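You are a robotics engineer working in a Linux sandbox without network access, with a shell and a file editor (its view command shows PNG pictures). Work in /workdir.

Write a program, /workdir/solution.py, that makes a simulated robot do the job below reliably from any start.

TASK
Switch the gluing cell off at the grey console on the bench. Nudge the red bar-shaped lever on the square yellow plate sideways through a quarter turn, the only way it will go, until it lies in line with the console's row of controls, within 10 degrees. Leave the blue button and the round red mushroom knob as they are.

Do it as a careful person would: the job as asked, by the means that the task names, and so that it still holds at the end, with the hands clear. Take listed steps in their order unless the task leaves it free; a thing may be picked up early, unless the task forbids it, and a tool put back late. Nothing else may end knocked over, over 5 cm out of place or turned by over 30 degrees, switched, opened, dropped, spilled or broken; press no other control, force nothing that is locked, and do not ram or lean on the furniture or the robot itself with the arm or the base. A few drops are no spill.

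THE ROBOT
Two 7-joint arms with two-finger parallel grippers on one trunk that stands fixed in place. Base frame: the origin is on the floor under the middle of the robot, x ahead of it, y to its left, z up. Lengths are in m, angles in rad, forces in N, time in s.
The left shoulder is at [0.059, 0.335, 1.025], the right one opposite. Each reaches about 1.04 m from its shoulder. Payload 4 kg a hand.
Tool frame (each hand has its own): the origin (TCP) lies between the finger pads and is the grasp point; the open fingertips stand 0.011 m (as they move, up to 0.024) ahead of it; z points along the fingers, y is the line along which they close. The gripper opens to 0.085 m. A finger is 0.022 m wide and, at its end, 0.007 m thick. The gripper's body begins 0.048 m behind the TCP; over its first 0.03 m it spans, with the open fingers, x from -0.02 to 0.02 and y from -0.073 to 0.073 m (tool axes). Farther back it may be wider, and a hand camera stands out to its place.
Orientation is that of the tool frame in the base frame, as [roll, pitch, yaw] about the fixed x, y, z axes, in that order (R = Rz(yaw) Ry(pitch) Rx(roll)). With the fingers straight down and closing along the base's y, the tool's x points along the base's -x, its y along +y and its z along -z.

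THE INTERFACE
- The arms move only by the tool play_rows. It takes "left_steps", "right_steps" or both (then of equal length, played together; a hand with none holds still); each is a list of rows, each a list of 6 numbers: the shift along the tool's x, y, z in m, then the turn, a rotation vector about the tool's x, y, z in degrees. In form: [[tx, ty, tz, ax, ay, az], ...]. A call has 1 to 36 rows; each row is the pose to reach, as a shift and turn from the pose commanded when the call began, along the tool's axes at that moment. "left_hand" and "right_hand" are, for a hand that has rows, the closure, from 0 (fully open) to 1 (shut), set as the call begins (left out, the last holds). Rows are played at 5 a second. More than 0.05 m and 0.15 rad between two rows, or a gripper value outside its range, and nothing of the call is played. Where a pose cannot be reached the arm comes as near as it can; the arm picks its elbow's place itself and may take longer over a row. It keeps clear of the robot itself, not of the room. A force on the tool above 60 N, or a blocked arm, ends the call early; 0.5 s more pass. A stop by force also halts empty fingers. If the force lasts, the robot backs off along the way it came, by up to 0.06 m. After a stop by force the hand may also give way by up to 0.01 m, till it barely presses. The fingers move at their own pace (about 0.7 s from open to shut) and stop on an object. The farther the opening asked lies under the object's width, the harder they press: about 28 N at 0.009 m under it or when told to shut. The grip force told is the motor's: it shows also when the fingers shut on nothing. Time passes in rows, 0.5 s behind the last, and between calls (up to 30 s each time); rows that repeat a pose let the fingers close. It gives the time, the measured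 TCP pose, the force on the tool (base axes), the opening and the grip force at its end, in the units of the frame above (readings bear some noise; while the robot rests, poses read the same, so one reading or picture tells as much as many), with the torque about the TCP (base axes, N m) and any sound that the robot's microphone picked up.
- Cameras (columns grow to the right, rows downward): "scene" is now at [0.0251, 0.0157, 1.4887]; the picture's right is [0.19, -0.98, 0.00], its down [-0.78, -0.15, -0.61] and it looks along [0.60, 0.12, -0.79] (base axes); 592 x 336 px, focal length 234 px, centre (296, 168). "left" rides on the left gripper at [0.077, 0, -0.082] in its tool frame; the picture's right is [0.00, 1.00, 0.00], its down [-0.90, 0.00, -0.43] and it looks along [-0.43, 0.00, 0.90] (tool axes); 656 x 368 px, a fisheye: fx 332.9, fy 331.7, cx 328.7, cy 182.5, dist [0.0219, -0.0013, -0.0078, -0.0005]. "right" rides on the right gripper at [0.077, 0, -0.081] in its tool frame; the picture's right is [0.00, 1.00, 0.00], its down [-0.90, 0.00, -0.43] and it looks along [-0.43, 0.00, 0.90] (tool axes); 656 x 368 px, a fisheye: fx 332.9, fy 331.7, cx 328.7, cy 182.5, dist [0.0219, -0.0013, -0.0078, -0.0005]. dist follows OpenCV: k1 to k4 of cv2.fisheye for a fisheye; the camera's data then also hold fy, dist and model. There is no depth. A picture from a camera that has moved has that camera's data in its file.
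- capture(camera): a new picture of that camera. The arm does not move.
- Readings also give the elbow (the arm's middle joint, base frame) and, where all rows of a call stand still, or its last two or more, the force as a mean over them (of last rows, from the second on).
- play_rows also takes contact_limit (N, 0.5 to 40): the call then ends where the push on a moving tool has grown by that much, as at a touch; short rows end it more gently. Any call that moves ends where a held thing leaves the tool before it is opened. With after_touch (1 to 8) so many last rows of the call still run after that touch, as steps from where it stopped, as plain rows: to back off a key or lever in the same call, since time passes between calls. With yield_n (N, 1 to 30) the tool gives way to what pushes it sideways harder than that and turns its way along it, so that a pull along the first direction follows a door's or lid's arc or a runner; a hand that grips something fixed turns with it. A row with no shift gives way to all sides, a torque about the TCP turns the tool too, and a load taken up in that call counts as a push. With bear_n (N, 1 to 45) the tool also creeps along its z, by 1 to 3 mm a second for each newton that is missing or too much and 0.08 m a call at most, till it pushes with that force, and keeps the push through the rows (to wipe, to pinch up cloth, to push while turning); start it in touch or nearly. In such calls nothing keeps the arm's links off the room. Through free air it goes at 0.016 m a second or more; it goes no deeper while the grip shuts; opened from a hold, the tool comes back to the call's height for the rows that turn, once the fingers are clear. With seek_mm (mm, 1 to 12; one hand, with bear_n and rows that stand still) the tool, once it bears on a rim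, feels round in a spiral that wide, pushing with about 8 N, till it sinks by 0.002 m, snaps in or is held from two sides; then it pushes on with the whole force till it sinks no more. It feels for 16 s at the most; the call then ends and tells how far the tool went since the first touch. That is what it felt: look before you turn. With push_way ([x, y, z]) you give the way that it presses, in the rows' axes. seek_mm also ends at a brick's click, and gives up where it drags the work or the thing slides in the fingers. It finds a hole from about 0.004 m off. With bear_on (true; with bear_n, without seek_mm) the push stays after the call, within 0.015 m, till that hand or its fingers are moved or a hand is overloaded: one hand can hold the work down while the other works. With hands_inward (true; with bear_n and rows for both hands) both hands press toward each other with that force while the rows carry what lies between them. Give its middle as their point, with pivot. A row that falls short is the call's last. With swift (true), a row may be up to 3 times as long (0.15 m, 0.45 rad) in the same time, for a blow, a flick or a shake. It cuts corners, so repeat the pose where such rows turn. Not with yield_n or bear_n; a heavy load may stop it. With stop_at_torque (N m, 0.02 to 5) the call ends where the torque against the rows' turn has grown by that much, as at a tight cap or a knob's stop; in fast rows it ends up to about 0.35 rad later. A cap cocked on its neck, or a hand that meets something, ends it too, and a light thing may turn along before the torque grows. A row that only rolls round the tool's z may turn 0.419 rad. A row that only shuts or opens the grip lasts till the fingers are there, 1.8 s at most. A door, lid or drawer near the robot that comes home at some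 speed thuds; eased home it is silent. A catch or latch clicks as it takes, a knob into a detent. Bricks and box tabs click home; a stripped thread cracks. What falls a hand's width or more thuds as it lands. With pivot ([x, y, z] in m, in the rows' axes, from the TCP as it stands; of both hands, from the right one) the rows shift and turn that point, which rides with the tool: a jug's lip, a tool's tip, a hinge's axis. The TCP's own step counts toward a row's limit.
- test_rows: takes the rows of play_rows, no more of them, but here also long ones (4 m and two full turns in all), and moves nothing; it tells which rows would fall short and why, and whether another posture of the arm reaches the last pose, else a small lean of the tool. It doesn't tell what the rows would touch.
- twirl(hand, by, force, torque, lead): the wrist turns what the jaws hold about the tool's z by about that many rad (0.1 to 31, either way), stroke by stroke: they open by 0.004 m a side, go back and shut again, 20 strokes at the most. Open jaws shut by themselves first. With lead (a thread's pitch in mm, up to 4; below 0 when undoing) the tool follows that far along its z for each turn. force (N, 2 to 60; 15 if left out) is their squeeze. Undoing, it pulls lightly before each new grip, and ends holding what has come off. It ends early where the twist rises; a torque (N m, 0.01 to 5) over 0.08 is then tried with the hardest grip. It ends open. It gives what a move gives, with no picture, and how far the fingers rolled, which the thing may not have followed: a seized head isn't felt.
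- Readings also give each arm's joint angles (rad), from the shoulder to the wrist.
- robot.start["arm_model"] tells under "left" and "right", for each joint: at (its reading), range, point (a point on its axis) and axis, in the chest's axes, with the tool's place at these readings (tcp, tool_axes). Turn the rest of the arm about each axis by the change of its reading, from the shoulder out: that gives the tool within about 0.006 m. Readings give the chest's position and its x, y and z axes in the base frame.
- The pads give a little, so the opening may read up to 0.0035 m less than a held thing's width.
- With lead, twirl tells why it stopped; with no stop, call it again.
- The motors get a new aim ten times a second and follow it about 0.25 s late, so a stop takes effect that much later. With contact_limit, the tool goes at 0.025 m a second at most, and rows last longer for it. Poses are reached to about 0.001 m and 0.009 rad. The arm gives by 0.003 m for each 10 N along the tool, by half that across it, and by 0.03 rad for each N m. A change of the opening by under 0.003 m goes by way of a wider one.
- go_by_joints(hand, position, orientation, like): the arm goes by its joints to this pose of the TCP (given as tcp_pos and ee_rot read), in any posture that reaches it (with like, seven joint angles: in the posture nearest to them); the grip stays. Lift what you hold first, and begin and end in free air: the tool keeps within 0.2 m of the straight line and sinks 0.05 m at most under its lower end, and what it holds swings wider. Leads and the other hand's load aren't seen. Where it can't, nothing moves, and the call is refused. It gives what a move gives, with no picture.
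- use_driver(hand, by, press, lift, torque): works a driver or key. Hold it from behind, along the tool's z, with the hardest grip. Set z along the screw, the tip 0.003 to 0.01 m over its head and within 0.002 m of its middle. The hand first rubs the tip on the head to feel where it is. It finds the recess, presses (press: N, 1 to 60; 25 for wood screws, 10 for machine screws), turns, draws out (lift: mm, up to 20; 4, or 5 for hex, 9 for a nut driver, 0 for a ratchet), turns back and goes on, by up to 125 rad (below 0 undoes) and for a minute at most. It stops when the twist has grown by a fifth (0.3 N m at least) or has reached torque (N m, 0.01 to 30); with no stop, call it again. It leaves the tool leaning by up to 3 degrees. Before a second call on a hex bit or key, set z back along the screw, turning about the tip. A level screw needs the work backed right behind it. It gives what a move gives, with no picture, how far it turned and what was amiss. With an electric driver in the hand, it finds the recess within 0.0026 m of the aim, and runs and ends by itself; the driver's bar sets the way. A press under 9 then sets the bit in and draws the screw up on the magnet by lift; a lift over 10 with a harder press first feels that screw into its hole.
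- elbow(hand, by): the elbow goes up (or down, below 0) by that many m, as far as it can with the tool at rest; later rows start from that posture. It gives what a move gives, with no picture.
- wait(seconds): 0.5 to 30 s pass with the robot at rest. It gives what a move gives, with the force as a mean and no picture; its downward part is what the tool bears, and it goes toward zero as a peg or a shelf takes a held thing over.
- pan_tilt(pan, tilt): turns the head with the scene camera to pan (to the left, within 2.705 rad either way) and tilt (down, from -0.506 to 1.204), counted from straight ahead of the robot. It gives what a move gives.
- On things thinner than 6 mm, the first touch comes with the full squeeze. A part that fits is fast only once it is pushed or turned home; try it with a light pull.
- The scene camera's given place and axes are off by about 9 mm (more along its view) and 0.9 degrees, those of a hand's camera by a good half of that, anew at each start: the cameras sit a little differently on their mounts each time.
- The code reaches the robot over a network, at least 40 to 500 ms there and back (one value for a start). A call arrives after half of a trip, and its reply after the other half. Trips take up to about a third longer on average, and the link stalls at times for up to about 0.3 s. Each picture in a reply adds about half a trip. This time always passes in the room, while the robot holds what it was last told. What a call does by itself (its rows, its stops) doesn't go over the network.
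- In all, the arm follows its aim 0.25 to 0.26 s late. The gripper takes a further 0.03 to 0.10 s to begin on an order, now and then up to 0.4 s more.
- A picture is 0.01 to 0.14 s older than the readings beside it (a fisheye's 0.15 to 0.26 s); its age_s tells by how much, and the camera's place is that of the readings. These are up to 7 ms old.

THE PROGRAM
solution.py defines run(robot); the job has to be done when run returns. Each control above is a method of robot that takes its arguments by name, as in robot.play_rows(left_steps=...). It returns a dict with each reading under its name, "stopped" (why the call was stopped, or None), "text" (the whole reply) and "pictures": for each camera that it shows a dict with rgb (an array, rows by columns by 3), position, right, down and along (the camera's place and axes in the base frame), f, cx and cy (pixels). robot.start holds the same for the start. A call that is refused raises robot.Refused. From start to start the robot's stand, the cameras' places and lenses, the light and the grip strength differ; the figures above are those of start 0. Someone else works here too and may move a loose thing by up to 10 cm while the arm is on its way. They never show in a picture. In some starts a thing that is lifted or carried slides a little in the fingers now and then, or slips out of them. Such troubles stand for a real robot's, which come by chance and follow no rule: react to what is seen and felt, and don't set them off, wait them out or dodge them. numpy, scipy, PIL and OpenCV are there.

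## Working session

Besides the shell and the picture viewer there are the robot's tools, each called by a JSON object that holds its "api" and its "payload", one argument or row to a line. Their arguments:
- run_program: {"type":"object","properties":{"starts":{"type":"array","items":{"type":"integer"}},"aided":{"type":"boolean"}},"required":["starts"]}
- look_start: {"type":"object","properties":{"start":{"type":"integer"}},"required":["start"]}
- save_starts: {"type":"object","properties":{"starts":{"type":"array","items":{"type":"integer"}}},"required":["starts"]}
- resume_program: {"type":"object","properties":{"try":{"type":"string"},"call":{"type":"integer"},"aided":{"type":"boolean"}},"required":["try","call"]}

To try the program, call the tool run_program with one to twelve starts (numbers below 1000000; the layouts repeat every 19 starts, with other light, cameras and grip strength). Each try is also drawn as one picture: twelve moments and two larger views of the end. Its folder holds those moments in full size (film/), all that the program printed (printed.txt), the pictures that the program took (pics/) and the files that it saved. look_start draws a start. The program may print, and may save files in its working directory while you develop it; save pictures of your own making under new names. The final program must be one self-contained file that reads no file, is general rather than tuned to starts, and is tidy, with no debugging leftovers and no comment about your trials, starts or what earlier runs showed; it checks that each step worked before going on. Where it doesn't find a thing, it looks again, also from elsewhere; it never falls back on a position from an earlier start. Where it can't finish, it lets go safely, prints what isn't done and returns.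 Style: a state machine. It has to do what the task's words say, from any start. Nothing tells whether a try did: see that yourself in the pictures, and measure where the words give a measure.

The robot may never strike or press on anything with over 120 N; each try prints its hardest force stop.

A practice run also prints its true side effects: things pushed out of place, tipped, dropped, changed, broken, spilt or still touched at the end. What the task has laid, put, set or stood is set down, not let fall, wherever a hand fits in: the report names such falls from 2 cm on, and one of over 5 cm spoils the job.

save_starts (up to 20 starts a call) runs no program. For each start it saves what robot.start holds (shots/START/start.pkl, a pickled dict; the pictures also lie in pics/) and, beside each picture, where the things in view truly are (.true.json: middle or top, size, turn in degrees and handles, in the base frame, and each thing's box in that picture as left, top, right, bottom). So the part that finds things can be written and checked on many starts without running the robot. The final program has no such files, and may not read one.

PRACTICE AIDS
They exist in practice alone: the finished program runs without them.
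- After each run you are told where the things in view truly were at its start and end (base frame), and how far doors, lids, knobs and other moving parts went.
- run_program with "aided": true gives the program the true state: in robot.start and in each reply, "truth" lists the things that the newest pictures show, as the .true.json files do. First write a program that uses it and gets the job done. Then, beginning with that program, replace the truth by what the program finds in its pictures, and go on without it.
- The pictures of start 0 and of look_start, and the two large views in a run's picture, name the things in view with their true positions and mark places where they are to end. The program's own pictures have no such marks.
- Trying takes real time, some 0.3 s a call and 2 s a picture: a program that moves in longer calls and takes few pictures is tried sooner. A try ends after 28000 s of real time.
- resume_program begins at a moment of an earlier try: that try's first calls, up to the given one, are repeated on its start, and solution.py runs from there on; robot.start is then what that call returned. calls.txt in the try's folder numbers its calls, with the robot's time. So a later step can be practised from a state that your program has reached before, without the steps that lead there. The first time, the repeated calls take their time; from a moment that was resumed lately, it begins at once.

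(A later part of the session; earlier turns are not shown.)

View /workdir/pics/z.png

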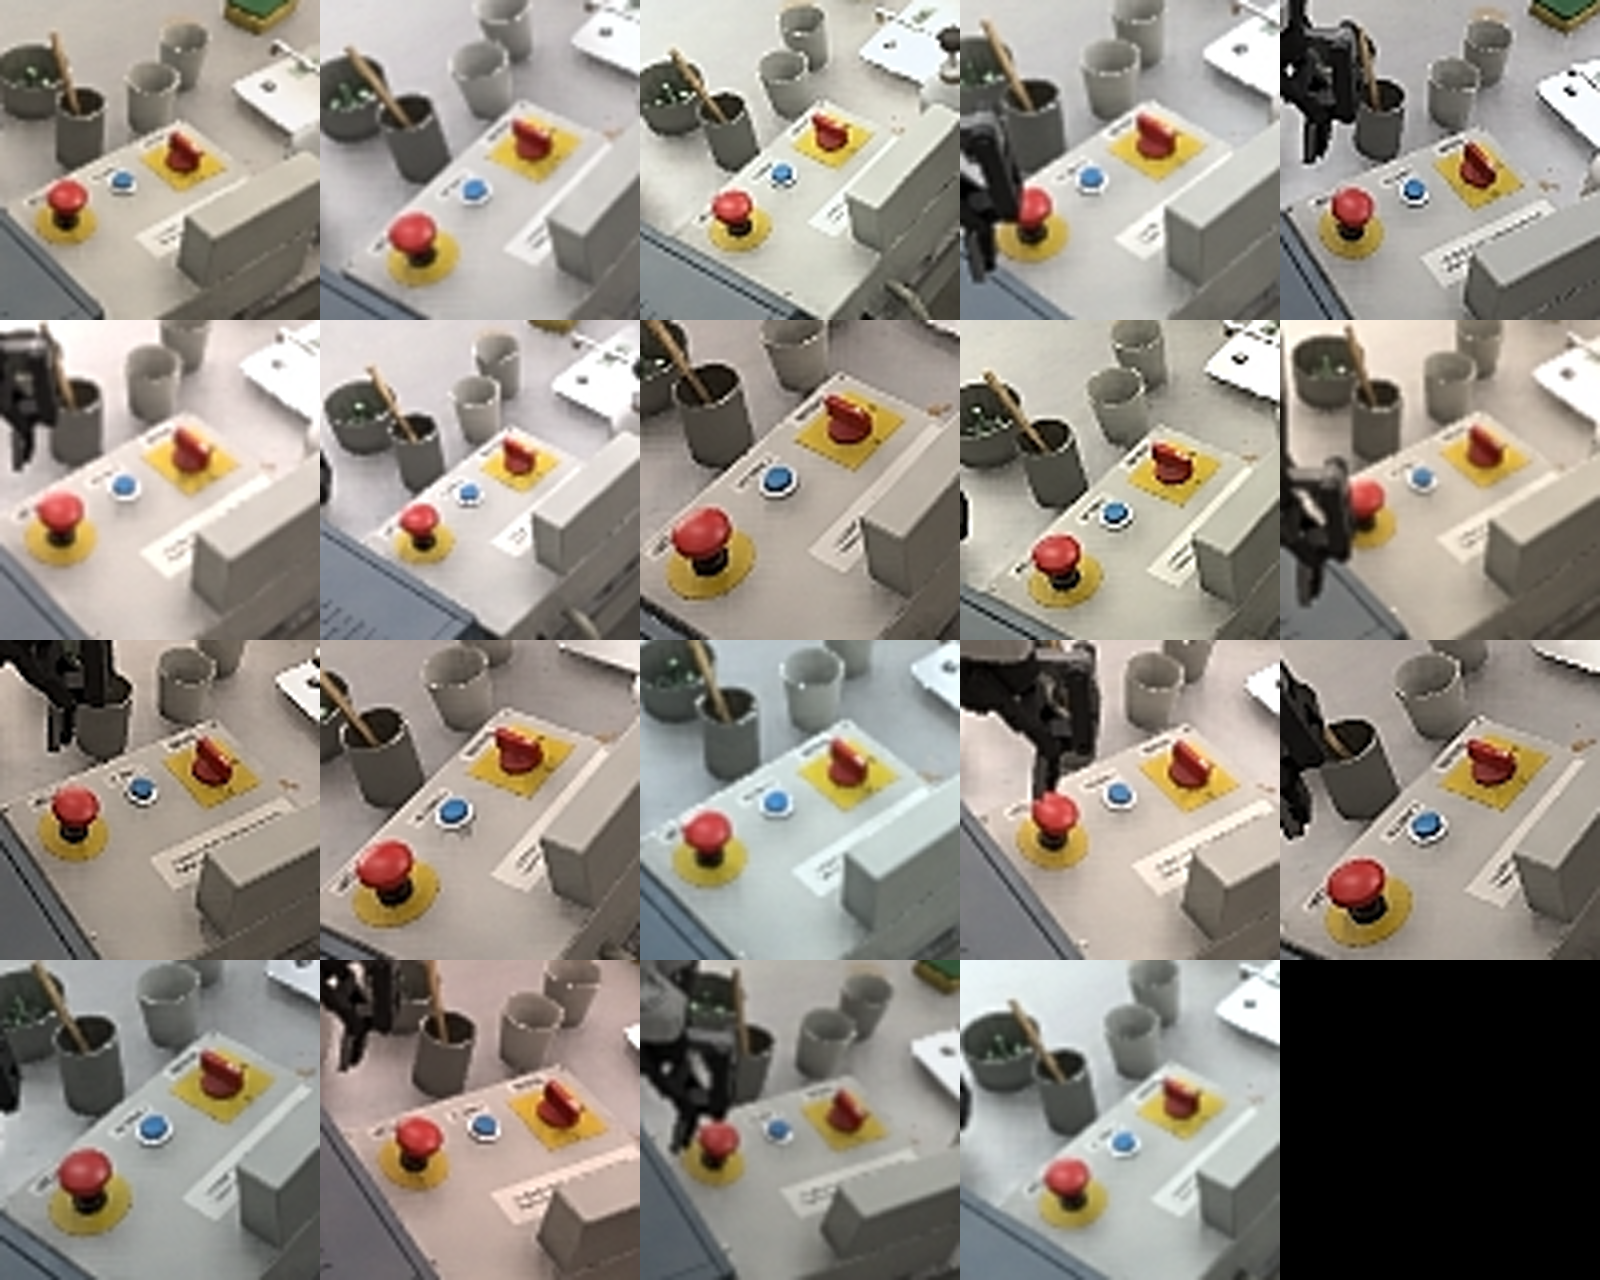

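View /workdir/shots/1/pics/000_right.png

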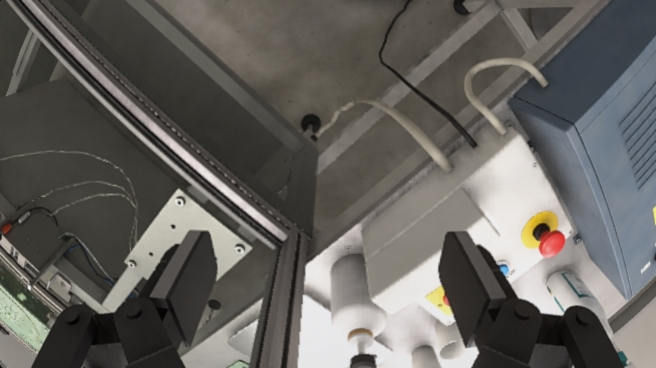

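```bash
cd /workdir; cat > solution.py <<'E'
import numpy as np, pickle
from scipy.spatial.transform import Rotation as Rot
np.set_printoptions(precision=4,suppress=True,linewidth=200)
Z=np.array([0,0,1.])
def pose(r): return np.array(r['left_tcp_pos']), Rot.from_euler('xyz',r['left_ee_rot']).as_matrix()
def rows_to(p0,R0,p1,R1,step=0.03,ang=0.12):
    rv=Rot.from_matrix(R0.T@R1).as_rotvec(); d=R0.T@(p1-p0)
    n=int(max(1,np.ceil(np.linalg.norm(d)/step),np.ceil(np.linalg.norm(rv)/ang)))
    return [list(d*k/n)+list(np.degrees(rv*k/n)) for k in range(1,n+1)]
def tool(heading,tilt):
    h=np.array([np.cos(heading),np.sin(heading),0])
    z=h*np.sin(tilt)-Z*np.cos(tilt); x=h*np.cos(tilt)+Z*np.sin(tilt)
    return np.column_stack([x,np.cross(z,x),z])
def run(robot):
    r=robot.start
    th={t['name']:t for t in r['truth']}
    c=np.array(th['main switch']['pivot'])
    def go(p,R,**k):
        nonlocal r
        p0,R0=pose(r)
        rows=rows_to(p0,R0,p,R)
        print(robot.test_rows(left_steps=rows)['text'])
        r=robot.play_rows(left_steps=rows,**k)
        print(r['text']); print(list(r.keys()), list(r['pictures'].keys()))
    p0,R0=pose(r)
    go(np.array([0.5,0.15,1.1]),R0)
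    go(np.array([0.5,0.15,1.1]),tool(np.radians(-100),0))
    go(np.array([0.5,0.15,1.1]),tool(np.radians(-45),0))
    R=tool(np.radians(-35),np.radians(30))
    go(c+[-0.04,0.03,0.18],R)
    r=robot.capture(camera='left'); print(r['text'])
    go(c+[-0.02,0.02,0.10],R)
    r=robot.capture(camera='left')
    r=robot.capture(camera='scene')
    go(c+[-0.0,0.0,0.07],R)
    r=robot.capture(camera='left')
    go(c+[-0.03,-0.03,0.1],R,left_hand=1)
    r=robot.capture(camera='left')
    go(c+[0.03,0.03,0.1],R)
    r=robot.capture(camera='left')
    go(c+[0.04,-0.04,0.1],R)
    r=robot.capture(camera='left')
    go(c+[-0.08,0.08,0.1],R)
    r=robot.capture(camera='left')
E
```

```text
(no output)
```

{"api": "run_program", "payload": {
  "starts": [0],
  "aided": true
}}

```text
start 0: the program crashed; ended at 10 s after 9 calls; force stops 0; side effects: none; picture: runs/003_start0/film.png
truly, at the start (base frame, m): main switch middle [0.8, -0.013, 0.848], turned to 90.0 degrees (shut 0.0, open 90.0); emergency stop middle [0.692, 0.095, 0.868], slid to 0.0 (shut 0.0, open 0.007); curing time dial middle [0.716, 0.352, 0.907], turned to 0.0 degrees (shut 0.0, open 90.0); curing start button middle [0.603, 0.472, 0.903], slid to -0.0 (shut 0.0, open 0.004); short curing box cord middle [0.511, 0.021, 0.754]; check button middle [0.753, 0.046, 0.843], slid to -0.0 (shut 0.0, open 0.004); spray bottle trigger middle [0.858, 0.239, 0.985], turned to -0.0 degrees (shut 0.0, open 20.0); spray bottle middle [0.873, 0.272, 0.895], turned 65.0 degrees
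truly, at the end (base frame, m): main switch middle [0.8, -0.013, 0.848], turned to 90.0 degrees (shut 0.0, open 90.0); check button middle [0.753, 0.046, 0.843], slid to -0.0 (shut 0.0, open 0.004); emergency stop middle [0.692, 0.095, 0.868], slid to 0.0 (shut 0.0, open 0.007); glue pump middle [0.825, -0.143, 0.934], slid to -0.0 (shut 0.0, open 0.013); spray bottle trigger middle [0.858, 0.239, 0.985], turned to -0.0 degrees (shut 0.0, open 20.0); mixing stick middle [0.896, 0.118, 0.831], turned 135.0 degrees; glue pot middle [0.813, -0.156, 0.831], turned 135.0 degrees; stick pot middle [0.884, 0.106, 0.797], turned 135.0 degrees; sample cup middle [0.958, 0.032, 0.793], turned 135.0 degrees; spray bottle middle [0.873, 0.272, 0.895], turned 65.0 degrees; sprue offcut middle [0.971, 0.159, 0.779], turned 135.0 degrees; curing time dial middle [0.716, 0.352, 0.907], turned to 0.0 degrees (shut 0.0, open 90.0); scrap tin middle [0.976, 0.177, 0.785], turned 135.0 degrees; short curing box cord middle [0.511, 0.021, 0.754]; sample cup middle [1.047, 0.0, 0.793], turned 135.0 degrees; sprue offcut middle [0.993, 0.182, 0.779], turned 135.0 degrees
truly, parts that move: main switch turns from 0 (shut) to 90 (open) degrees: 90 at the start, 90 to 90 on the way, 90 at the end; emergency stop slides from 0 (shut) to 7 (open) mm: 0 at the start, 0 to 0 on the way, 0 at the end; curing time dial turns from 0 (shut) to 90 (open) degrees: 0 at the start, 0 to 0 on the way, 0 at the end; curing start button slides from 0 (shut) to 4 (open) mm: -0 at the start, -0 to -0 on the way, -0 at the end; check button slides from 0 (shut) to 4 (open) mm: -0 at the start, -0 to -0 on the way, -0 at the end; spray bottle trigger turns from 0 (shut) to 20 (open) degrees: -0 at the start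, -0 to -0 on the way, -0 at the end; glue pump slides from 0 (shut) to 13 (open) mm: -0 at the start, -0 to -0 on the way, -0 at the end
-3.665]
chest position: [-0.0, 0.0, 1.0247]
chest axes: [[1.0, 0.0, 0.0], [0.0, 1.0, 0.0], [0.0, 0.0, 1.0]]
head pan, tilt: [0.192, 0.913]
['stopped', 'text', 'clock', 'left_tcp_pos', 'left_ee_rot', 'left_ft_force', 'left_ft_torque', 'left_grip_width', 'left_grasp_force', 'left_joint angles', 'left_elbow', 'right_tcp_pos', 'right_ee_rot', 'right_ft_force', 'right_ft_torque', 'right_grip_width', 'right_grasp_force', 'right_joint angles', 'right_elbow', "left joints allow a turn about the tool's z of", 'chest position', 'chest axes', 'head pan, tilt', 'truth', 'pictures'] []
every row is in reach
clock: 9.5
left_tcp_pos: [0.7607, 0.0177, 1.0157]
left_ee_rot: [-3.135, -0.52, -0.613]
left_ft_force: [0.1, -0.8, -1.2]
left_ft_torque: [0.02, -0.02, -0.02]
left_grip_width: 0.085
left_grasp_force: 0.0
left_joint angles: [0.305, 0.815, -0.175, 0.862, 0.03, 0.96, 0.208]
left_elbow: [0.3532, 0.2457, 1.3144]
right_tcp_pos: [0.4073, -0.2131, 1.106]
right_ee_rot: [-3.142, 0.002, 3.142]
right_ft_force: [0.7, -0.6, -0.7]
right_ft_torque: [-0.01, 0.01, -0.01]
right_grip_width: 0.0854
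right_grasp_force: 0.0
right_joint angles: [-0.609, 0.351, -1.302, 1.504, 0.339, 1.541, 2.454]
right_elbow: [0.1677, -0.4204, 1.4213]
left joints allow a turn about the tool's z of: [3.142, -3.665]
chest position: [-0.0, 0.0, 1.0247]
chest axes: [[1.0, 0.0, 0.0], [0.0, 1.0, 0.0], [0.0, 0.0, 1.0]]
head pan, tilt: [0.192, 0.913]
['stopped', 'text', 'clock', 'left_tcp_pos', 'left_ee_rot', 'left_ft_force', 'left_ft_torque', 'left_grip_width', 'left_grasp_force', 'left_joint angles', 'left_elbow', 'right_tcp_pos', 'right_ee_rot', 'right_ft_force', 'right_ft_torque', 'right_grip_width', 'right_grasp_force', 'right_joint angles', 'right_elbow', "left joints allow a turn about the tool's z of", 'chest position', 'chest axes', 'head pan, tilt', 'truth', 'pictures'] []
taken
Traceback (most recent call last):
  File "solution.py", line 32, in run
    go(c+[-0.02,0.02,0.10],R)
    ~~^^^^^^^^^^^^^^^^^^^^^^^
  File "solution.py", line 20, in go
    p0,R0=pose(r)
          ~~~~^^^
  File "solution.py", line 5, in pose
    def pose(r): return np.array(r['left_tcp_pos']), Rot.from_euler('xyz',r['left_ee_rot']).as_matrix()
                                 ~^^^^^^^^^^^^^^^^
KeyError: 'left_tcp_pos'
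```

```bash
cd /workdir; sed -i 's/r=robot.capture/q=robot.capture/; s/; print(r\[.text.\])$/; print(q.keys())/; s/print(r\[.text.\]); print(list.*/print(r["stopped"],pose(r)[0],r["left_joint angles"],r["left_ft_force"])/' solution.py; tail -25 solution.py; cat runs/003_start0/calls.txt; ls runs/003_start0/*
```

```text
        p0,R0=pose(r)
        rows=rows_to(p0,R0,p,R)
        print(robot.test_rows(left_steps=rows)['text'])
        r=robot.play_rows(left_steps=rows,**k)
        print(r["stopped"],pose(r)[0],r["left_joint angles"],r["left_ft_force"])
    p0,R0=pose(r)
    go(np.array([0.5,0.15,1.1]),R0)
    go(np.array([0.5,0.15,1.1]),tool(np.radians(-100),0))
    go(np.array([0.5,0.15,1.1]),tool(np.radians(-45),0))
    R=tool(np.radians(-35),np.radians(30))
    go(c+[-0.04,0.03,0.18],R)
    q=robot.capture(camera='left'); print(q.keys())
    go(c+[-0.02,0.02,0.10],R)
    q=robot.capture(camera='left')
    q=robot.capture(camera='scene')
    go(c+[-0.0,0.0,0.07],R)
    q=robot.capture(camera='left')
    go(c+[-0.03,-0.03,0.1],R,left_hand=1)
    q=robot.capture(camera='left')
    go(c+[0.03,0.03,0.1],R)
    q=robot.capture(camera='left')
    go(c+[0.04,-0.04,0.1],R)
    q=robot.capture(camera='left')
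    go(c+[-0.08,0.08,0.1],R)
    q=robot.capture(camera='left')
1 0.2 s test_rows
2 1.4 s play_rows
3 1.5 s test_rows
4 4.5 s play_rows
5 4.5 s test_rows
6 6.7 s play_rows
7 6.8 s test_rows
8 9.5 s play_rows
9 9.6 s capture
runs/003_start0/calls.txt
runs/003_start0/film.png
runs/003_start0/printed.txt
runs/003_start0/solution.py

runs/003_start0/film:
00_0s.png
01_0s.png
02_0s.png
03_7s.png
04_7s.png
05_7s.png
06_7s.png
07_7s.png
08_7s.png
09_10s.png
10_10s.png
11_10s.png

runs/003_start0/pics:
000_left.json
000_left.png
000_right.json
000_right.png
000_scene.json
000_scene.png
010_left.json
010_left.png
```

{"api": "run_program", "payload": {
  "starts": [0],
  "aided": true
}}

```text
start 0: the program ran to its end; ended at 20 s after 28 calls; force stops 0; side effects: none; picture: runs/004_start0/film.png
truly, at the start (base frame, m): main switch middle [0.8, -0.013, 0.848], turned to 90.0 degrees (shut 0.0, open 90.0); emergency stop middle [0.692, 0.095, 0.868], slid to 0.0 (shut 0.0, open 0.007); curing time dial middle [0.716, 0.352, 0.907], turned to 0.0 degrees (shut 0.0, open 90.0); curing start button middle [0.603, 0.472, 0.903], slid to -0.0 (shut 0.0, open 0.004); short curing box cord middle [0.511, 0.021, 0.754]; check button middle [0.753, 0.046, 0.843], slid to -0.0 (shut 0.0, open 0.004); spray bottle trigger middle [0.858, 0.239, 0.985], turned to -0.0 degrees (shut 0.0, open 20.0); spray bottle middle [0.873, 0.272, 0.895], turned 65.0 degrees
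truly, at the end (base frame, m): main switch middle [0.8, -0.013, 0.848], turned to 90.0 degrees (shut 0.0, open 90.0); emergency stop middle [0.692, 0.095, 0.868], slid to 0.0 (shut 0.0, open 0.007); check button middle [0.753, 0.046, 0.843], slid to -0.0 (shut 0.0, open 0.004); mixing stick middle [0.896, 0.118, 0.831], turned 135.0 degrees; stick pot middle [0.884, 0.106, 0.797], turned 135.0 degrees; spray bottle trigger middle [0.858, 0.239, 0.985], turned to -0.0 degrees (shut 0.0, open 20.0); glue pump middle [0.825, -0.143, 0.934], slid to -0.0 (shut 0.0, open 0.013); glue pot middle [0.813, -0.156, 0.831], turned 135.0 degrees; spray bottle middle [0.873, 0.272, 0.895], turned 65.0 degrees; sample cup middle [0.958, 0.032, 0.793], turned 135.0 degrees; short curing box cord middle [0.511, 0.021, 0.754]; curing time dial middle [0.716, 0.352, 0.907], turned to 0.0 degrees (shut 0.0, open 90.0); sprue offcut middle [0.963, 0.19, 0.779], turned 135.0 degrees; scrap tin middle [0.976, 0.177, 0.785], turned 135.0 degrees; sprue offcut middle [0.993, 0.182, 0.779], turned 135.0 degrees; curing drawer middle [0.624, 0.366, 0.789], slid to 0.0 (shut 0.0, open 0.36)
truly, parts that move: main switch turns from 0 (shut) to 90 (open) degrees: 90 at the start, 90 to 90 on the way, 90 at the end; emergency stop slides from 0 (shut) to 7 (open) mm: 0 at the start, 0 to 0 on the way, 0 at the end; curing time dial turns from 0 (shut) to 90 (open) degrees: 0 at the start, 0 to 0 on the way, 0 at the end; curing start button slides from 0 (shut) to 4 (open) mm: -0 at the start, -0 to -0 on the way, -0 at the end; check button slides from 0 (shut) to 4 (open) mm: -0 at the start, -0 to -0 on the way, -0 at the end; spray bottle trigger turns from 0 (shut) to 20 (open) degrees: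 -0 at the start, -0 to -0 on the way, -0 at the end; glue pump slides from 0 (shut) to 13 (open) mm: -0 at the start, -0 to -0 on the way, -0 at the end; bench scale tare button slides from 0 (shut) to 2 (open) mm: -0 at the start, -0 to -0 on the way, -0 at the end
every row is in reach
None [0.4988 0.1494 1.1002] [-0.014, 0.475, -0.707, 1.176, 0.302, 1.592, 2.512] [-0.4, 0.7, 0.2]
every row is in reach
None [0.5009 0.1508 1.1   ] [0.148, 0.428, -0.398, 1.175, 0.162, 1.573, 1.23] [-0.2, 0.1, 0.5]
every row is in reach
None [0.5004 0.1493 1.0998] [0.26, 0.403, -0.204, 1.185, 0.077, 1.559, 0.339] [-0.1, -0.6, -0.2]
every row is in reach
None [0.7594 0.0179 1.0152] [0.304, 0.813, -0.176, 0.867, 0.026, 0.958, 0.216] [0.0, -0.9, -1.1]
dict_keys(['stopped', 'text', 'taken', 'truth', 'pictures'])
every row is in reach
None [0.7805 0.0076 0.9367] [0.307, 0.923, -0.171, 0.901, 0.028, 0.812, 0.216] [0.5, -0.1, -0.2]
every row is in reach
None [ 0.8003 -0.0134  0.9052] [0.34, 1.028, -0.157, 0.778, 0.033, 0.829, 0.204] [-0.1, -0.1, 0.2]
every row is in reach
None [ 0.7692 -0.0427  0.9361] [0.403, 0.951, -0.136, 0.84, 0.045, 0.836, 0.134] [0.3, -0.5, 1.2]
every row is in reach
None [0.8303 0.0164 0.9376] [0.291, 1.073, -0.173, 0.572, 0.019, 0.993, 0.267] [0.4, -0.3, 0.3]
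every row is in reach
None [ 0.8382 -0.0529  0.9339] [0.421, 1.312, -0.098, 0.04, 0.0, 1.269, 0.197] [0.6, 0.2, 0.3]
every row is in reach
None [0.7224 0.0661 0.9374] [0.211, 0.74, -0.19, 1.274, -0.033, 0.637, 0.318] [0.6, -0.6, -0.1]
```

```bash
cd /workdir; ls runs/004_start0/pics; python3 - <<'E'
import cv2,numpy as np,glob
fs=sorted(glob.glob('runs/004_start0/pics/*.png'))[3:]
ims=[cv2.resize(cv2.imread(f),(656,368)) for f in fs]
while len(ims)%2: ims.append(ims[0]*0)
cv2.imwrite('pics/a.png',np.vstack([np.hstack(ims[i:i+2]) for i in range(0,len(ims),2)]))
E
```

```text
000_left.json
000_left.png
000_right.json
000_right.png
000_scene.json
000_scene.png
010_left.json
010_left.png
013_left.json
013_left.png
014_scene.json
014_scene.png
017_left.json
017_left.png
020_left.json
020_left.png
023_left.json
023_left.png
027_left.json
027_left.png
030_left.json
030_left.png
```

View /workdir/pics/a.png

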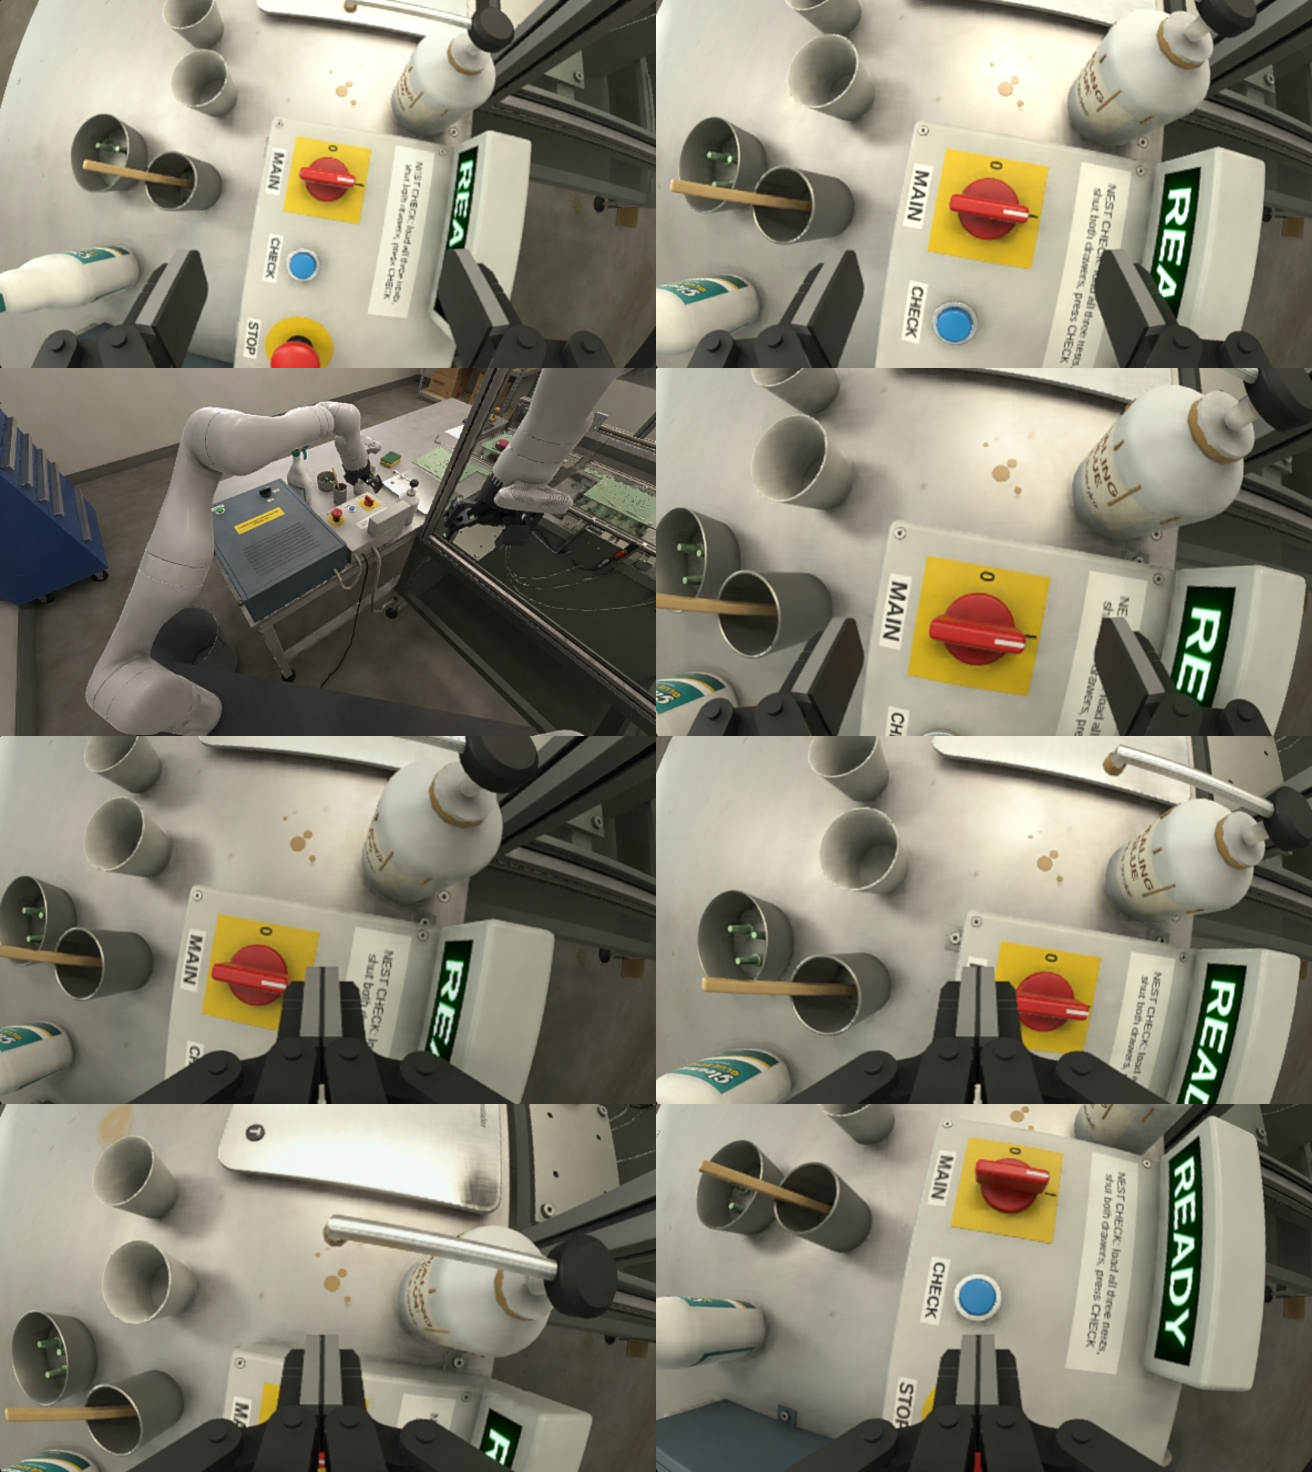

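View /workdir/runs/004_start0/film.png

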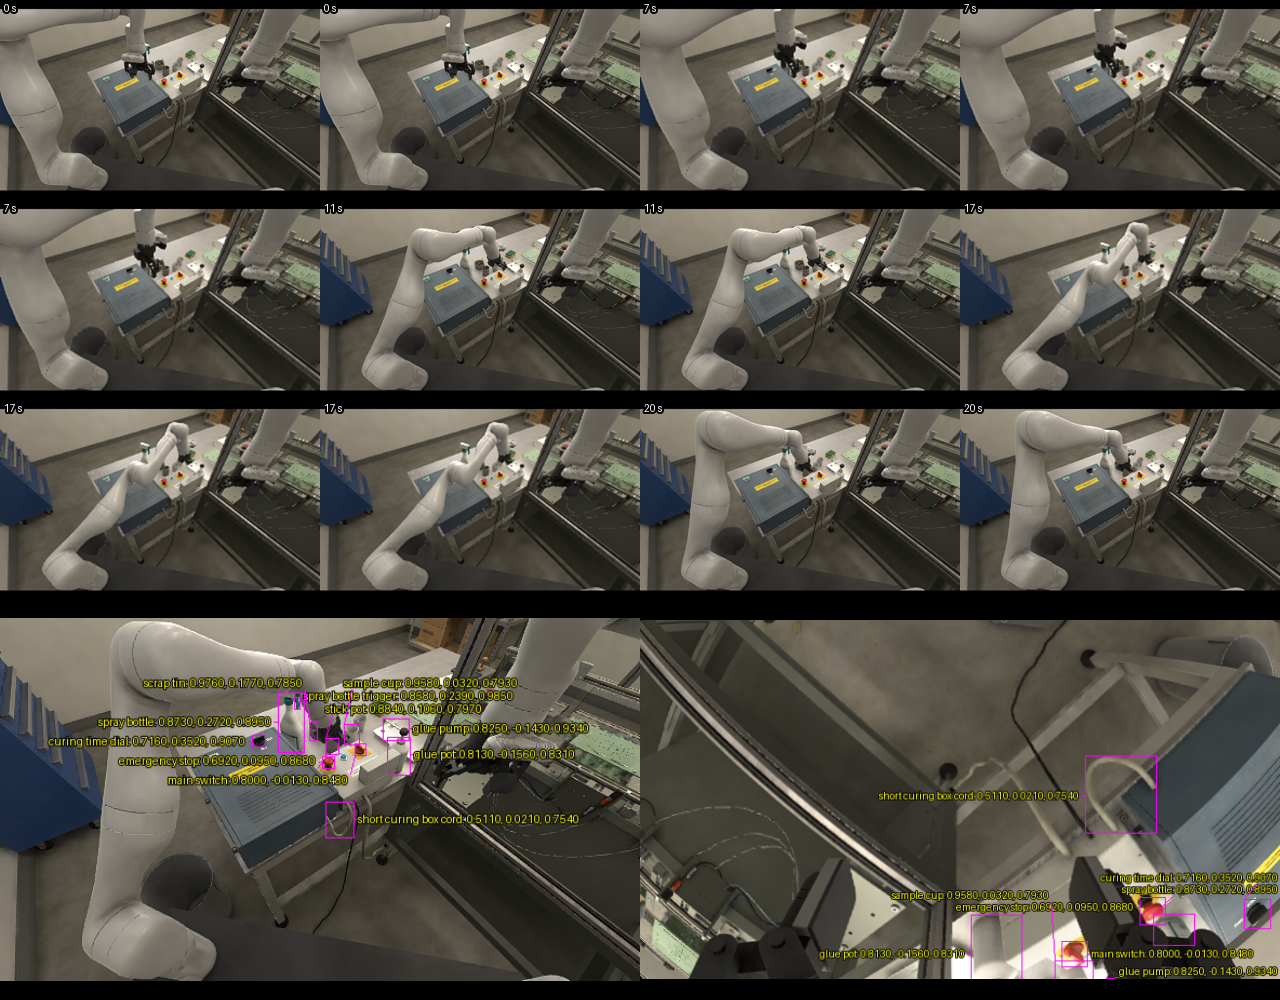

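```bash
cd /workdir; cat > dev.py <<'E'
import cv2,numpy as np,json,glob
np.set_printoptions(precision=4,suppress=True,linewidth=200)
def load(f):
    c=json.load(open(f.replace('.png','.json')))
    c={k:(np.array(v) if isinstance(v,list) else v) for k,v in c.items()}
    c['rgb']=cv2.imread(f)[:,:,::-1].copy(); return c
def project(c,P):
    d=P-c['position']; x=d@c['right'];y=d@c['down'];z=d@c['along']
    if c.get('model')=='fisheye':
        r=np.hypot(x,y)+1e-12;t=np.arctan2(r,z);k=c['dist']
        td=t*(1+k[0]*t**2+k[1]*t**4+k[2]*t**6+k[3]*t**8)
        return np.stack([c['cx']+c['f']*td*x/r,c['cy']+c['fy']*td*y/r],-1)
    return np.stack([c['cx']+c['f']*x/z,c['cy']+c['f']*y/z],-1)
def rect(c,o,u,v,half=0.05,res=0.00025):
    g=np.arange(-half,half,res)
    P=o+g[None,:,None]*u-g[:,None,None]*v
    uv=project(c,P).astype(np.float32)
    return cv2.remap(c['rgb'],uv[...,0],uv[...,1],cv2.INTER_CUBIC)
E
python3 - <<'E'
from dev import *
u=np.array([1,-1,0])/2**.5;v=np.array([1,1,0])/2**.5
rows=[]
for z in (0.836,0.848,0.860):
    r=[]
    for n in ('013','017','020','030'):
        c=load(f'runs/004_start0/pics/{n}_left.png')
        im=rect(c,np.array([0.8,-0.013,z]),u,v).copy()
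        for k in range(0,400,40):
            im[k,::4]=(0,0,255);im[::4,k]=(0,0,255)
        im[200,:]=(0,255,0);im[:,200]=(0,255,0)
        r.append(im[:,:,::-1])
        if z==0.836:print(c['position'],c['along'])
    rows.append(np.hstack(r))
cv2.imwrite('pics/a.png',np.vstack(rows))
E
```

```text
[ 0.8016 -0.0075  1.0457] [ 0.0654 -0.0462 -0.9968]
[ 0.8214 -0.0288  1.0142] [ 0.0649 -0.0456 -0.9968]
[ 0.7906 -0.0581  1.045 ] [ 0.0662 -0.0446 -0.9968]
[0.744  0.0507 1.0462] [ 0.0607 -0.0458 -0.9971]
```

View /workdir/pics/a.png

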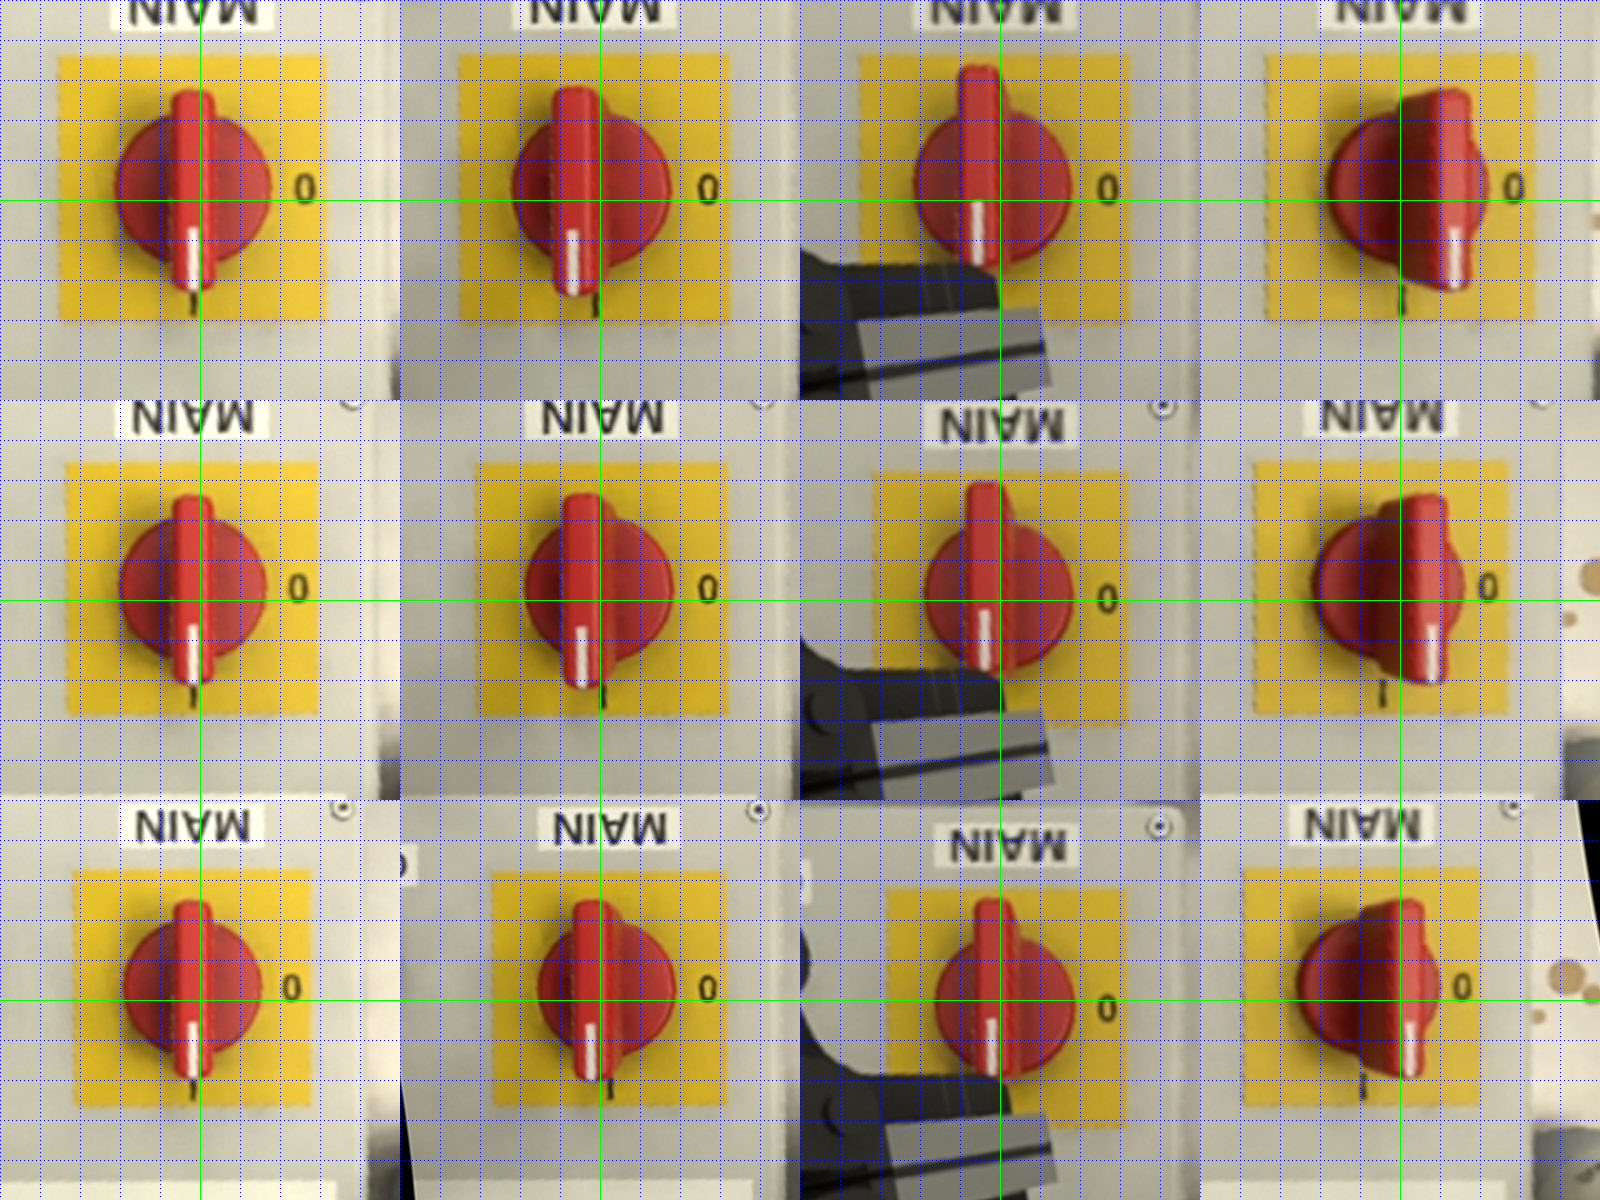

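```bash
cd /workdir; cat >> dev.py <<'E'
def ray(c,uv):
    x=(uv[0]-c['cx'])/c['f'];y=(uv[1]-c['cy'])/c.get('fy',c['f'])
    if c.get('model')=='fisheye':
        td=np.hypot(x,y);t=td;k=c['dist']
        for _ in range(10): t=td/(1+k[0]*t**2+k[1]*t**4+k[2]*t**6+k[3]*t**8)
        x,y=x*np.tan(t)/td,y*np.tan(t)/td
    d=x*c['right']+y*c['down']+c['along'];return d/np.linalg.norm(d)
def tri(obs):
    A=np.zeros((3,3));b=np.zeros(3)
    for c,uv in obs:
        d=ray(c,uv);M=np.eye(3)-np.outer(d,d);A+=M;b+=M@c['position']
    return np.linalg.solve(A,b)
E
python3 - <<'E'
from dev import *
u=np.array([1,-1,0])/2**.5;v=np.array([1,1,0])/2**.5
L=lambda n:load(f'runs/004_start0/pics/{n}_left.png')
def rep(n,p): d=p-[0.8,-0.013,0];print(n,round(d@u,3),round(d@v,3),round(p[2],3))
rep('display top front corner',tri([(L('010'),(490,131)),(L('013'),(1222-656,148)),(L('020'),(497,920-736)),(L('030'),(1212-656,1117-1104))]))
rep('stick tip',tri([(L('010'),(84,166)),(L('013'),(672-656,186)),(L('023'),(703-656,985-736)),(L('030'),(702-656,1166-1104))]))
rep('nozzle',tri([(L('023'),(1120-656,751-736)),(L('027'),(331,1223-1104))]))
E
cat > solution.py <<'E'
import numpy as np, pickle
from scipy.spatial.transform import Rotation as Rot
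np.set_printoptions(precision=4,suppress=True,linewidth=200)
Z=np.array([0,0,1.])
def pose(r): return np.array(r['left_tcp_pos']), Rot.from_euler('xyz',r['left_ee_rot']).as_matrix()
def rows_to(p0,R0,p1,R1,step=0.03,ang=0.12):
    rv=Rot.from_matrix(R0.T@R1).as_rotvec(); d=R0.T@(p1-p0)
    n=int(max(1,np.ceil(np.linalg.norm(d)/step),np.ceil(np.linalg.norm(rv)/ang)))
    return [list(d*k/n)+list(np.degrees(rv*k/n)) for k in range(1,n+1)]
def e(a): return np.array([np.cos(a),np.sin(a),0])
def tool(heading,tilt):
    h=e(heading)
    z=h*np.sin(tilt)-Z*np.cos(tilt); x=h*np.cos(tilt)+Z*np.sin(tilt)
    return np.column_stack([x,np.cross(z,x),z])
def run(robot):
    r=robot.start
    th={t['name']:t for t in r['truth']}
    c=np.array(th['main switch']['pivot'])
    cmd=pose(r)
    def go(p,R,step=0.03,**k):
        nonlocal r,cmd
        rows=rows_to(*cmd,p,R,step)
        r=robot.play_rows(left_steps=rows+[rows[-1]]*2,**k)
        cmd=pose(r) if r['stopped'] else (p,R)
        sw=[t['now'] for t in r.get('truth',[]) if t['name']=='main switch']
        print(r["stopped"],pose(r)[0]-p,r["left_ft_force"],r["left_ft_torque"],sw,[l for l in r['text'].split('\n') if 'sound' in l or 'hear' in l or 'click' in l])
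    go(np.array([0.5,0.15,1.1]),tool(np.radians(-100),0))
    R=tool(np.radians(-30),np.radians(30))
    go(c+[-0.04,0.03,0.18],R,left_hand=1)
    low=np.array([-0.011,0,0.024])
    go(c+[0,0,0.045]-R@low,R)
    go(c+[0,0,0.022]-R@low,R,step=0.001,contact_limit=3)
    print(r['text']);print('low edge',pose(r)[0]+pose(r)[1]@low)
    go(c+[0,0,0.05]-R@low,R)
    corner=np.array([0.011,-0.007,0.024])
    def at(a,rad=0.016,gap=0,z=0.024): return c+rad*e(a)-(0.005+gap)*e(a+np.pi/2)+Z*z-R@corner
    a0=np.radians(-135)
    go(at(a0,gap=0.008,z=0.06),R)
    go(at(a0,gap=0.008),R,step=0.002,contact_limit=4)
    robot.capture(camera='left')
    for d in range(0,101,5):
        go(at(a0+np.radians(d)),R,step=0.002,contact_limit=25)
        robot.capture(camera='left')
        if r['stopped'] or np.linalg.norm(r['left_ft_force'])>35: break
    go(at(a0+np.radians(d),gap=0.006),R,step=0.002)
    go(at(a0+np.radians(d),gap=0.006,z=0.07),R,step=0.01)
    go(c+[-0.03,0.03,0.1],R)
    robot.capture(camera='left')
E
```

```text
display top front corner 0.049 -0.11 0.904
stick tip -0.028 0.201 0.9
nozzle 0.11 0.007 0.938
```

{"api": "run_program", "payload": {
  "starts": [0],
  "aided": true
}}

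```text
start 0: the program ran to its end; ended at 54 s after 54 calls; force stops 0; side effects: none; picture: runs/005_start0/film.png
truly, at the start (base frame, m): main switch middle [0.8, -0.013, 0.848], turned to 90.0 degrees (shut 0.0, open 90.0); emergency stop middle [0.692, 0.095, 0.868], slid to 0.0 (shut 0.0, open 0.007); curing time dial middle [0.716, 0.352, 0.907], turned to 0.0 degrees (shut 0.0, open 90.0); curing start button middle [0.603, 0.472, 0.903], slid to -0.0 (shut 0.0, open 0.004); short curing box cord middle [0.511, 0.021, 0.754]; check button middle [0.753, 0.046, 0.843], slid to -0.0 (shut 0.0, open 0.004); spray bottle trigger middle [0.858, 0.239, 0.985], turned to -0.0 degrees (shut 0.0, open 20.0); spray bottle middle [0.873, 0.272, 0.895], turned 65.0 degrees
truly, at the end (base frame, m): main switch middle [0.8, -0.013, 0.848], turned to -0.0 degrees (shut 0.0, open 90.0); emergency stop middle [0.692, 0.095, 0.868], slid to 0.0 (shut 0.0, open 0.007); glue pump middle [0.825, -0.143, 0.934], slid to -0.0 (shut 0.0, open 0.013); mixing stick middle [0.896, 0.118, 0.831], turned 135.0 degrees; stick pot middle [0.884, 0.106, 0.797], turned 135.0 degrees; glue pot middle [0.813, -0.156, 0.831], turned 135.0 degrees; sample cup middle [0.958, 0.032, 0.793], turned 135.0 degrees; spray bottle trigger middle [0.858, 0.239, 0.985], turned to -0.0 degrees (shut 0.0, open 20.0); spray bottle middle [0.873, 0.272, 0.895], turned 65.0 degrees; sprue offcut middle [0.971, 0.159, 0.779], turned 135.0 degrees; scrap tin middle [0.976, 0.177, 0.785], turned 135.0 degrees; sample cup middle [1.047, 0.0, 0.793], turned 135.0 degrees; short curing box cord middle [0.511, 0.021, 0.754]; sprue offcut middle [0.993, 0.182, 0.779], turned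 135.0 degrees; bench scale tare button middle [1.027, -0.11, 0.779], slid to -0.0 (shut 0.0, open 0.002); curing time dial middle [0.716, 0.352, 0.907], turned to 0.0 degrees (shut 0.0, open 90.0)
truly, parts that move: main switch turns from 0 (shut) to 90 (open) degrees: 90 at the start, -0 to 90 on the way, -0 at the end; emergency stop slides from 0 (shut) to 7 (open) mm: 0 at the start, 0 to 0 on the way, 0 at the end; curing time dial turns from 0 (shut) to 90 (open) degrees: 0 at the start, 0 to 0 on the way, 0 at the end; curing start button slides from 0 (shut) to 4 (open) mm: -0 at the start, -0 to -0 on the way, -0 at the end; check button slides from 0 (shut) to 4 (open) mm: -0 at the start, -0 to -0 on the way, -0 at the end; spray bottle trigger turns from 0 (shut) to 20 (open) degrees: -0 at the start, -0 to -0 on the way, -0 at the end; glue pump slides from 0 (shut) to 13 (open) mm: -0 at the start, -0 to -0 on the way, -0 at the end; bench scale tare button slides from 0 (shut) to 2 (open) mm: -0 at the start, -0 to -0 on the way, -0 at the end
bout the tool's z of: [3.316, -3.491]
chest position: [-0.0, 0.0, 1.0247]
chest axes: [[1.0, 0.0, 0.0], [0.0, 1.0, 0.0], [0.0, 0.0, 1.0]]
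head pan, tilt: [0.192, 0.913]
stopped in row 22 (left hand): the force on the tool changed by as much as was asked; the commanded pose now lies on the row's line, as far along as the tool got
low edge [ 0.7996 -0.0121  0.8636]
None [-0.0001  0.0001 -0.0001] [0.5, -0.9, 0.3] [0.0, 0.0, 0.0] [90.0] []
None [-0.0004  0.0002 -0.0006] [0.0, -0.1, -0.5] [0.03, 0.0, 0.01] [90.0] []
None [ 0.0001 -0.0005 -0.0004] [0.3, -0.5, 0.2] [-0.02, 0.0, -0.01] [90.0] []
None [-0.0008  0.0002  0.0003] [-2.4, 2.9, 0.5] [0.0, 0.04, 0.0] [89.0] []
None [-0.0013  0.0011  0.0003] [-3.6, 2.9, 2.2] [-0.01, 0.01, 0.03] [88.4] []
None [-0.0016  0.0016  0.0003] [-3.1, 2.3, 1.3] [0.03, 0.01, 0.04] [85.7] []
None [-0.0006  0.0001  0.    ] [-1.5, 1.1, 0.9] [-0.02, 0.02, -0.01] [77.2] []
None [-0.0002 -0.      0.0003] [-2.6, 0.9, -1.1] [0.0, 0.03, -0.01] [73.2] []
None [-0.0007 -0.0001  0.0002] [-1.6, -0.4, -0.1] [0.0, 0.02, 0.02] [70.3] []
None [-0.0003 -0.      0.0002] [-1.0, 0.3, -0.3] [-0.01, 0.01, -0.01] [65.6] []
None [-0.0004 -0.0004  0.0001] [-1.3, 0.0, 0.3] [0.0, 0.0, -0.05] [60.8] []
None [ 0.     -0.0007  0.0001] [-1.4, 1.3, -0.3] [0.04, 0.05, 0.01] [54.7] []
None [-0.0004 -0.001   0.0004] [-1.1, 0.9, -0.5] [-0.02, -0.02, 0.02] [51.9] []
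None [-0.0005 -0.0009  0.0003] [-1.1, 0.1, 0.6] [-0.01, 0.05, -0.03] [48.0] []
None [ 0.0003 -0.001   0.0002] [-1.6, 0.0, -0.3] [-0.02, 0.05, -0.01] [40.7] []
None [-0.0005 -0.0008 -0.0001] [-1.5, -0.8, 0.7] [0.0, 0.01, -0.03] [38.8] []
None [-0.0003 -0.001  -0.0002] [-1.0, -1.2, 0.2] [-0.03, -0.01, -0.04] [34.3] []
None [-0.0009 -0.0008 -0.0004] [-0.8, -1.2, 0.2] [0.0, 0.01, -0.05] [31.4] []
None [-0.0005 -0.0011 -0.0004] [-1.0, -0.9, 0.3] [-0.03, -0.01, -0.03] [25.5] []
None [-0.0011 -0.0015 -0.0005] [-2.8, -1.1, -0.2] [-0.01, 0.02, -0.02] [20.9] []
None [-0.0021 -0.0019 -0.0005] [-3.0, -2.3, -0.1] [-0.04, 0.05, -0.02] [19.1] []
None [-0.0007 -0.0011  0.0003] [-1.3, -2.4, 0.0] [0.0, -0.03, -0.01] [-0.0] ['heard: click']
None [-0.0019 -0.0017  0.0004] [-2.3, -2.1, 0.8] [-0.05, 0.03, -0.01] [-0.0] []
None [-0.003  -0.0026  0.0005] [-4.6, -2.9, 0.2] [-0.06, 0.04, -0.02] [-0.0] []
None [-0.0001 -0.0001  0.0003] [-0.4, -0.9, -0.1] [0.0, 0.04, -0.01] [-0.0] []
None [-0.0004 -0.0008  0.    ] [0.2, -0.1, 0.1] [0.01, -0.03, 0.01] [-0.0] []
None [-0.0008 -0.001  -0.0004] [0.3, 0.1, 0.4] [0.01, -0.01, 0.02] [-0.0] []
```

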